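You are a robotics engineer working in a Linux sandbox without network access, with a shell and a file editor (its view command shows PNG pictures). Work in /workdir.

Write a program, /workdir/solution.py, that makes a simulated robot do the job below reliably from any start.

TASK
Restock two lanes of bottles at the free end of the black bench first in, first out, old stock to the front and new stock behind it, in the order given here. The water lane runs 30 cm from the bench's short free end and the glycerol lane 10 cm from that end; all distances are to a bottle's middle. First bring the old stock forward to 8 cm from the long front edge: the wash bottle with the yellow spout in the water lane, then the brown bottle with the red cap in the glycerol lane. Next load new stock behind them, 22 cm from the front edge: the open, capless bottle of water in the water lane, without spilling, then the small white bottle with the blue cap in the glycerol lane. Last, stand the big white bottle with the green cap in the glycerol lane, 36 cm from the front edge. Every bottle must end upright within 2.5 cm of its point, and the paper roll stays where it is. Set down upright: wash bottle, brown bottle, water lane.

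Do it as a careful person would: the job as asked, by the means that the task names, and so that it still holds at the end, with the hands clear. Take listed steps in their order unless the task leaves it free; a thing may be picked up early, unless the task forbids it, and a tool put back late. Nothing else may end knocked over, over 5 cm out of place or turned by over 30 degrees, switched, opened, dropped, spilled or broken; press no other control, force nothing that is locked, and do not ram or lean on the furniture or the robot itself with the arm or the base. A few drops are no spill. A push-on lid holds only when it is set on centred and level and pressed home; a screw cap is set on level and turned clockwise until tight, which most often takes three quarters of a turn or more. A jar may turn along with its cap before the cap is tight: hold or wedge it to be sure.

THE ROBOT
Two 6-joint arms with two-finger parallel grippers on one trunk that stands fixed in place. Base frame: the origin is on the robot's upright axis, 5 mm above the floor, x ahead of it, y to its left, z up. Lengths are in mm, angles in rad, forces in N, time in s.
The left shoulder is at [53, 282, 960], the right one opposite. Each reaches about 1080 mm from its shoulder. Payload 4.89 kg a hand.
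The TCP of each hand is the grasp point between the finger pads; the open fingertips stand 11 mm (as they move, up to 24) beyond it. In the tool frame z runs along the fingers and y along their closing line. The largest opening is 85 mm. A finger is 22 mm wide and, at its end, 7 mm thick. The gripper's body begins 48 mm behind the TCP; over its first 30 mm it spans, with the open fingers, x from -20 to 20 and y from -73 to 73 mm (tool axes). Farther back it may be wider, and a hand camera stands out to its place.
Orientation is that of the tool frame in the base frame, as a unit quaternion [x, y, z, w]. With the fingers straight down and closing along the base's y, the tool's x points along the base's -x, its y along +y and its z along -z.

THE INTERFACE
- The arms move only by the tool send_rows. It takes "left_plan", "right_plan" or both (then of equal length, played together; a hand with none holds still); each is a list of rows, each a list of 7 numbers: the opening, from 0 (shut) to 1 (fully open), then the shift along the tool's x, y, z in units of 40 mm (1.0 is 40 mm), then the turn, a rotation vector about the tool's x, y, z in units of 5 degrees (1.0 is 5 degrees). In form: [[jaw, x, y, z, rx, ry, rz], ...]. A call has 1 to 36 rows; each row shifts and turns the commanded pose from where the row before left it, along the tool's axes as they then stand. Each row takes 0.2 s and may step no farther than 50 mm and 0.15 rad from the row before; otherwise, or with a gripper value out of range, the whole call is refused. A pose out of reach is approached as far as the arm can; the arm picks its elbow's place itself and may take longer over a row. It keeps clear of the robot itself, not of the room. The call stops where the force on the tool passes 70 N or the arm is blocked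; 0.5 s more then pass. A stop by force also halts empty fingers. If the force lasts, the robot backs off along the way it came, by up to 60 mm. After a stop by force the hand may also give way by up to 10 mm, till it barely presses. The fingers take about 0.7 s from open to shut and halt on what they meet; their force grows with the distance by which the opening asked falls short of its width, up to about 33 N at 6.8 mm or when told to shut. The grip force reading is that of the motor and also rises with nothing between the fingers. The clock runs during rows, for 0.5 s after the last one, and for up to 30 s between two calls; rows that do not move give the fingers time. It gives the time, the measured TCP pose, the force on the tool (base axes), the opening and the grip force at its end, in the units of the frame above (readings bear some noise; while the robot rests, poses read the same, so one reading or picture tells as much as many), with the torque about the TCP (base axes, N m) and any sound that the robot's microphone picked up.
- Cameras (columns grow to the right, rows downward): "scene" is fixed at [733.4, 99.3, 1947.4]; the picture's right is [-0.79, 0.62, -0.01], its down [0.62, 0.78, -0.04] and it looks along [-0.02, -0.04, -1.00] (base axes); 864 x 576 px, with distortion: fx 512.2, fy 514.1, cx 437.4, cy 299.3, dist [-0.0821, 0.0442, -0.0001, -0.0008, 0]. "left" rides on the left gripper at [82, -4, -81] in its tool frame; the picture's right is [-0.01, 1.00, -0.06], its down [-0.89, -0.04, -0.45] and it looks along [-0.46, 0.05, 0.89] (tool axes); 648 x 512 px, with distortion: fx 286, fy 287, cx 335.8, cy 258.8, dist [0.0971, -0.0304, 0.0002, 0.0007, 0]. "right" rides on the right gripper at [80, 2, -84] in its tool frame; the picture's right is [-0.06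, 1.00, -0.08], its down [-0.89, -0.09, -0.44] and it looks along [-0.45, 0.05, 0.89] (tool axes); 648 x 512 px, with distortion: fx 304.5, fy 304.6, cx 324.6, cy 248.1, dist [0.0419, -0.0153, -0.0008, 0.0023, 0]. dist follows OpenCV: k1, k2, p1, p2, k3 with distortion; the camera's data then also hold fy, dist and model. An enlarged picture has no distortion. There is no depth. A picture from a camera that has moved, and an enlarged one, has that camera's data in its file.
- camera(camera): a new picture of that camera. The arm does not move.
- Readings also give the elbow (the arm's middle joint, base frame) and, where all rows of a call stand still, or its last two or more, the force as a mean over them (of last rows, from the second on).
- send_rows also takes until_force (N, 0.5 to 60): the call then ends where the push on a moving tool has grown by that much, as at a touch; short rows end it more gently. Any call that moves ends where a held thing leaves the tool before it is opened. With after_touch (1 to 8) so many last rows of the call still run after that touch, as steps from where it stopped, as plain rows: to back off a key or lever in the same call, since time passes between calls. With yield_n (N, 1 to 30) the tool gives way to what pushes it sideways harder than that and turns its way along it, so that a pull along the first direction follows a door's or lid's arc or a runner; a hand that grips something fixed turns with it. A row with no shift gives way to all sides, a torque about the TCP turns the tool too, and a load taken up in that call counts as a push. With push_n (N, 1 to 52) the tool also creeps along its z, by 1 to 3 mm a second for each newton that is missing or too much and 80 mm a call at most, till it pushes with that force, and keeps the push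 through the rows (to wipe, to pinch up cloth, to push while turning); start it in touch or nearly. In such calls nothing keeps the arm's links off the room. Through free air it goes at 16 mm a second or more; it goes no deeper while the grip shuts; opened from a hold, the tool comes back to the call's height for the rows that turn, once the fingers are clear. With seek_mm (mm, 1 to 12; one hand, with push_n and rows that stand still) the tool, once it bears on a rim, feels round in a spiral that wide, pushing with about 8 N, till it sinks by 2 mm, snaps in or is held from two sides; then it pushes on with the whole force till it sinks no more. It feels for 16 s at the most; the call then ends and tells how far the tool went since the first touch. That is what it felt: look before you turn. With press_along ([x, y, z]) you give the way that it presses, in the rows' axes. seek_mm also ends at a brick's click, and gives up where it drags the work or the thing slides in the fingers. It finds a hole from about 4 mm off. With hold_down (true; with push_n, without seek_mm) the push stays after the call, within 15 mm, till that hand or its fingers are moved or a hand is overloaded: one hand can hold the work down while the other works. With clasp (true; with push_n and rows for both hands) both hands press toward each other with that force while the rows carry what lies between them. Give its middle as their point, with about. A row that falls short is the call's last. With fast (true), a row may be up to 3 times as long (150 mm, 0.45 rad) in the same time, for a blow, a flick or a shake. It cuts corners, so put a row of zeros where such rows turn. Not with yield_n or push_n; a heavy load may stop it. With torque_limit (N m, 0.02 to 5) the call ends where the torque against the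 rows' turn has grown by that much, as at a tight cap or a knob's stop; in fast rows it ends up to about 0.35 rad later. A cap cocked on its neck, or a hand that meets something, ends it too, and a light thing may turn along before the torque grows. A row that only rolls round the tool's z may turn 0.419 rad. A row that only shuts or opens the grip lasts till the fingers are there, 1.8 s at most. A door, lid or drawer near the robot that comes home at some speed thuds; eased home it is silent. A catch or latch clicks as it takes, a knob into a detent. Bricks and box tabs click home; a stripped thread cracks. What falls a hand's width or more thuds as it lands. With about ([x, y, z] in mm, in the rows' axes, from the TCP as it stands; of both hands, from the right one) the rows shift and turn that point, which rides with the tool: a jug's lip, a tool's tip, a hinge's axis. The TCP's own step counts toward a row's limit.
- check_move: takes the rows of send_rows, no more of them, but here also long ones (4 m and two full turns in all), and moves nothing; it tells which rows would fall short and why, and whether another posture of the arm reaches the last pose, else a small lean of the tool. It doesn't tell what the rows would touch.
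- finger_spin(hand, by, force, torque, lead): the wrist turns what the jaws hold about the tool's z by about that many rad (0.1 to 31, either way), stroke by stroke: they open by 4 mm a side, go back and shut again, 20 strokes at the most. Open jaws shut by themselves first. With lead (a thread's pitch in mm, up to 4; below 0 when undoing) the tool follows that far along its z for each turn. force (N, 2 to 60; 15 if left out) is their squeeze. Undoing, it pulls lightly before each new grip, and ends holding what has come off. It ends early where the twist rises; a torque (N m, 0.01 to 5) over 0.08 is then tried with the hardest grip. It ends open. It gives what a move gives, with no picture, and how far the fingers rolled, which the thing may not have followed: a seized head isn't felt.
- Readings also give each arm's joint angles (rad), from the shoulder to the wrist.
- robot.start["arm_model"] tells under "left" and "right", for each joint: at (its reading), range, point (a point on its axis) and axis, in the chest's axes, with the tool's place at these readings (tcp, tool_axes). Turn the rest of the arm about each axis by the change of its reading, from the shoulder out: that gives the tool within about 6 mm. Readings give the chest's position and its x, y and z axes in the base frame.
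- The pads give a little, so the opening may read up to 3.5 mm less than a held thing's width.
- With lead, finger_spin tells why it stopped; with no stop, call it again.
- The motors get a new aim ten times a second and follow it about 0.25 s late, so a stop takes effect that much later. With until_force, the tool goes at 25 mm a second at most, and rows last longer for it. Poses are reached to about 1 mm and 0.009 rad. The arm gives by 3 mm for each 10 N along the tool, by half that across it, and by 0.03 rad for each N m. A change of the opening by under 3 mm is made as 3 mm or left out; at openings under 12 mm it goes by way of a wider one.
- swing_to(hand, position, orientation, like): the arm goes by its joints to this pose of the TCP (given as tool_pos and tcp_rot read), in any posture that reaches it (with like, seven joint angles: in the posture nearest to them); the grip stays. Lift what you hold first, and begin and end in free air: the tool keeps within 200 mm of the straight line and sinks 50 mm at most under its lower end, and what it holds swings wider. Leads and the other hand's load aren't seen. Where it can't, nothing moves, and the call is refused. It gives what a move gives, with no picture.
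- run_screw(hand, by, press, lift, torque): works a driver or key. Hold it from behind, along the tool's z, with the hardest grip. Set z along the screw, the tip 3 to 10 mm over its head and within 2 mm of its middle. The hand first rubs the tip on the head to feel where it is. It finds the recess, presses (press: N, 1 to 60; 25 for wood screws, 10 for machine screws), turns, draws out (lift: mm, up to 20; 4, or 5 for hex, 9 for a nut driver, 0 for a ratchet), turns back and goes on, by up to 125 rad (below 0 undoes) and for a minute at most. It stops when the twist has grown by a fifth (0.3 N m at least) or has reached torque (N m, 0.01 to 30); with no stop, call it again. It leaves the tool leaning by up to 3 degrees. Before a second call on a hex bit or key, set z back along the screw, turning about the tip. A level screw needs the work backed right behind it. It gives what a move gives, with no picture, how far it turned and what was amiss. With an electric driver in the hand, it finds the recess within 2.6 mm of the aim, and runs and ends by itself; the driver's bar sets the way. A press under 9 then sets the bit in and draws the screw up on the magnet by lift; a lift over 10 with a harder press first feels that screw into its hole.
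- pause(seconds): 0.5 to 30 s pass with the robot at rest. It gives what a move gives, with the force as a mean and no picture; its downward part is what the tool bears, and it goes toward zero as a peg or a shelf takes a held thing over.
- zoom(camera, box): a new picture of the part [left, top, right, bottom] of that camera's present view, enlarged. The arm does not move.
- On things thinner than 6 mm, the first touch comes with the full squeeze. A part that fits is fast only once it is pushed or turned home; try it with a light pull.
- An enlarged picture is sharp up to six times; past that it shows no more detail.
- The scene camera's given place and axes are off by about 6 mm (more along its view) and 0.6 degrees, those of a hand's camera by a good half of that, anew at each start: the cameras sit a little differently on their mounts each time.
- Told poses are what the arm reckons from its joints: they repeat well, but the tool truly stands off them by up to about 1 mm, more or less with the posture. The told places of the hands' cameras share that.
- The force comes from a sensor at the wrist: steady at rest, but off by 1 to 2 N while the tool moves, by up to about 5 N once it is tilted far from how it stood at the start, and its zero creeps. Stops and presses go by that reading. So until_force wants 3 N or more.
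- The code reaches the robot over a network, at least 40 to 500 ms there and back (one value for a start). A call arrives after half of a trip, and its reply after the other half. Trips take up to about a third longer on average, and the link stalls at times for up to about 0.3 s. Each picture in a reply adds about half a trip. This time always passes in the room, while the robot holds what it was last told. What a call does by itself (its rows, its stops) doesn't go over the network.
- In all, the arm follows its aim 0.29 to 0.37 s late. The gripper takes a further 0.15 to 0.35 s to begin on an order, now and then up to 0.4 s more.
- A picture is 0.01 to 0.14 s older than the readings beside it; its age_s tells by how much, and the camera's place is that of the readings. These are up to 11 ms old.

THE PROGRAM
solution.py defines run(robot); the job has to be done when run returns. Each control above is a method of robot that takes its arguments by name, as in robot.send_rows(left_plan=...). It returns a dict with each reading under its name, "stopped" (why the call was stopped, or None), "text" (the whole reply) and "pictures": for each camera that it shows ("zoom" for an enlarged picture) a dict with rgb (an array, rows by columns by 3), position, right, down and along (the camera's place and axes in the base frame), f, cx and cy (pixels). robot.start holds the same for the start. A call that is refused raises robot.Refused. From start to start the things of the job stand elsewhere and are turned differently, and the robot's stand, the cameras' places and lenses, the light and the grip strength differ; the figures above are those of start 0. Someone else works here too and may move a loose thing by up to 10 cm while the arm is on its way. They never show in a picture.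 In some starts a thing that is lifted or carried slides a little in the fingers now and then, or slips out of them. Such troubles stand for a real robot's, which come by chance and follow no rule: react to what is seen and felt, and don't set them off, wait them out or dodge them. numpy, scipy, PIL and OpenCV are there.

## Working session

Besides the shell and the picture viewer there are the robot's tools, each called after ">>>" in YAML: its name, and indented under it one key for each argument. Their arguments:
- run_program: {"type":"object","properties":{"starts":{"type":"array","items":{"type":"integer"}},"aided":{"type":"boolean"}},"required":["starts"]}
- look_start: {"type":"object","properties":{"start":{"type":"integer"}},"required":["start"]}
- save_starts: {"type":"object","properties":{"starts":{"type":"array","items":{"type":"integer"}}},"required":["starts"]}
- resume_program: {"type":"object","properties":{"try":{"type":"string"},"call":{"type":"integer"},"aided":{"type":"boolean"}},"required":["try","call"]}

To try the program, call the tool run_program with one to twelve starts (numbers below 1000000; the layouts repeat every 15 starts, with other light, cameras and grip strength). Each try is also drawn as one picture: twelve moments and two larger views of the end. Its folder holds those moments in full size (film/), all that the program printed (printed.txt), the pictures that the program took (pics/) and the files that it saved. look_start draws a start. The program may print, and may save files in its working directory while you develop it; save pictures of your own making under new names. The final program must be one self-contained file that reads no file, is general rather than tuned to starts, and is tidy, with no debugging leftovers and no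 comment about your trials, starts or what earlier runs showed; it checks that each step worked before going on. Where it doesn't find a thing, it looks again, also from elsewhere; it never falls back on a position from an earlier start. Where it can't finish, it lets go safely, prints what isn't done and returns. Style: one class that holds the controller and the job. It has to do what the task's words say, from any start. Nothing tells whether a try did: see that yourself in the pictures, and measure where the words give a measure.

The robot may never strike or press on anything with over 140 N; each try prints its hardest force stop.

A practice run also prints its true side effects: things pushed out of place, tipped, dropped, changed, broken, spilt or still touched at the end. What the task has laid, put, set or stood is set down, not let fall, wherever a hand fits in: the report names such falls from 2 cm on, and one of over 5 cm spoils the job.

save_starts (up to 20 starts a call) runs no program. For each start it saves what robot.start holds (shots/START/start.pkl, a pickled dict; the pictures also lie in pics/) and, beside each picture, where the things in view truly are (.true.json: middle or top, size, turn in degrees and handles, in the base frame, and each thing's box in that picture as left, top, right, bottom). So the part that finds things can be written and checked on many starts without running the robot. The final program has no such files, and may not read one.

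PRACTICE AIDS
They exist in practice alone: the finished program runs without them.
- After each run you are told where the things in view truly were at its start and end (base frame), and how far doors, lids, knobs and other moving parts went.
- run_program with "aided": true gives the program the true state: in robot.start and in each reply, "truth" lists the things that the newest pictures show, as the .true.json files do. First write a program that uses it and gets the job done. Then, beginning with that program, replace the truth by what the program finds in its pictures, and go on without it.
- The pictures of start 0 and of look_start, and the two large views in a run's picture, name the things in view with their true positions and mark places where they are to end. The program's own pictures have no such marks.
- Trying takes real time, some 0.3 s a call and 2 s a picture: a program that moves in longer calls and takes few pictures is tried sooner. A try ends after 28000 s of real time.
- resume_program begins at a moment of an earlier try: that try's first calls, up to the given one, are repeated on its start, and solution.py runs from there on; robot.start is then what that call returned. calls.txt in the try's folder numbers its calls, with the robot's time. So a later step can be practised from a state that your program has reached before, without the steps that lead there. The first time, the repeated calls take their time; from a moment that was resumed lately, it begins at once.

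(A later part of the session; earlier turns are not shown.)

View /tmp/regrips.png

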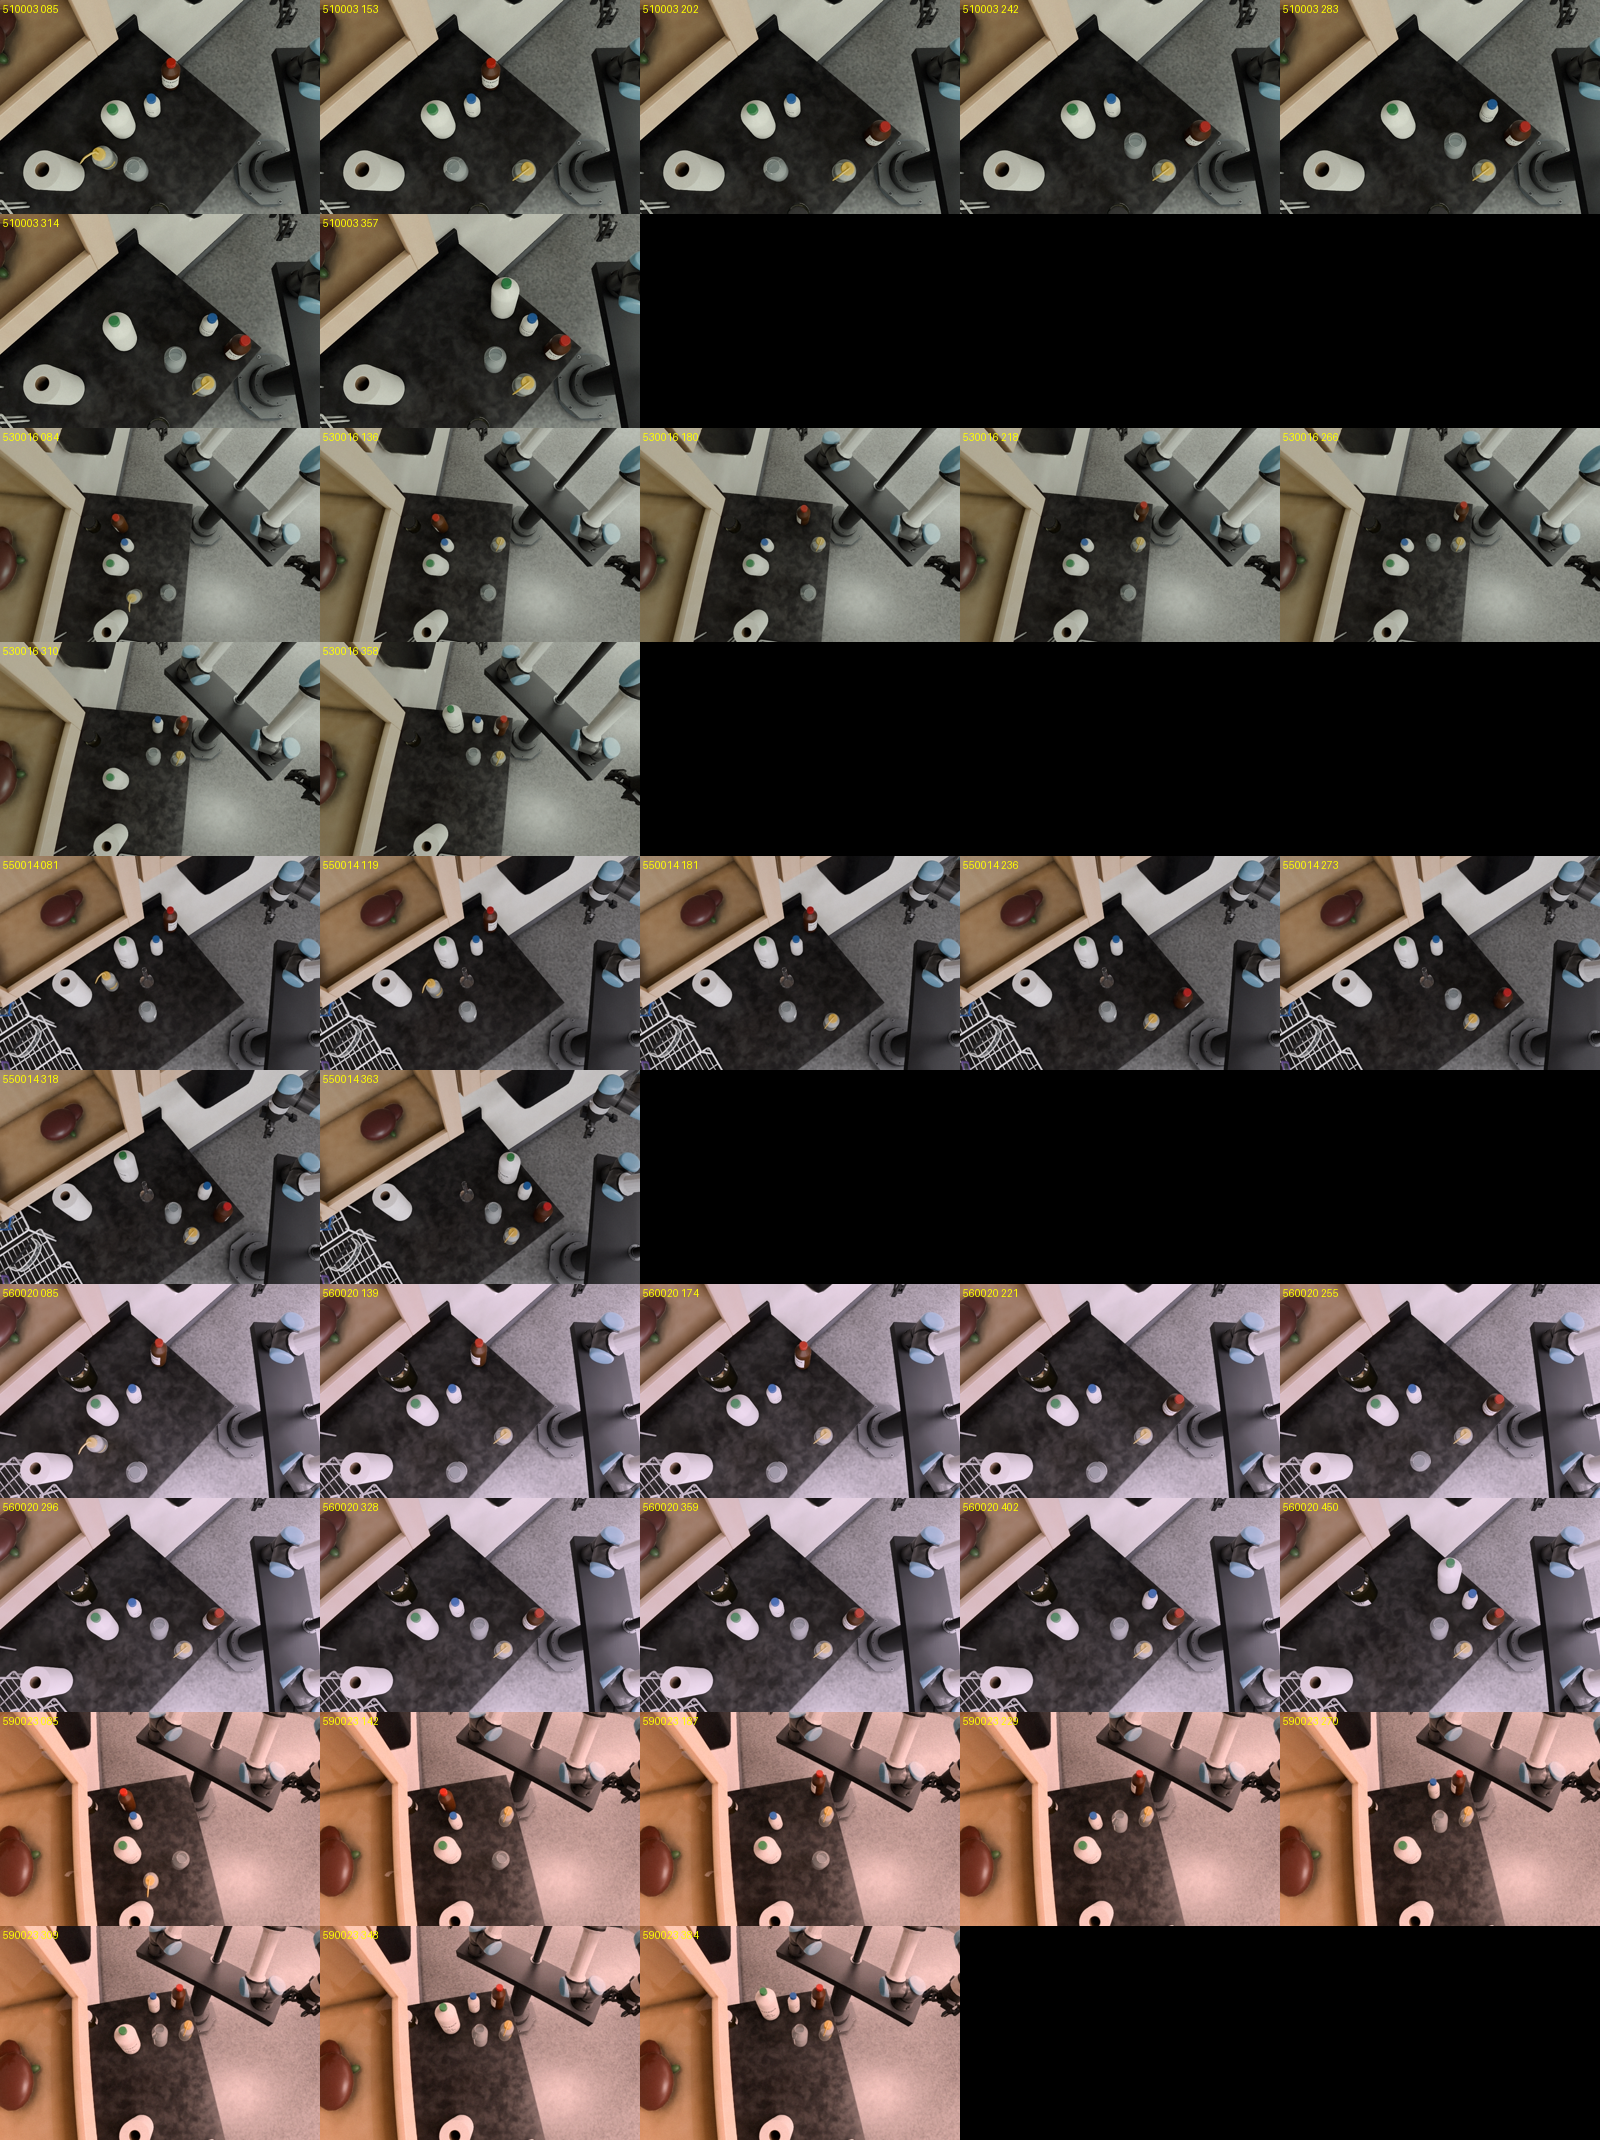

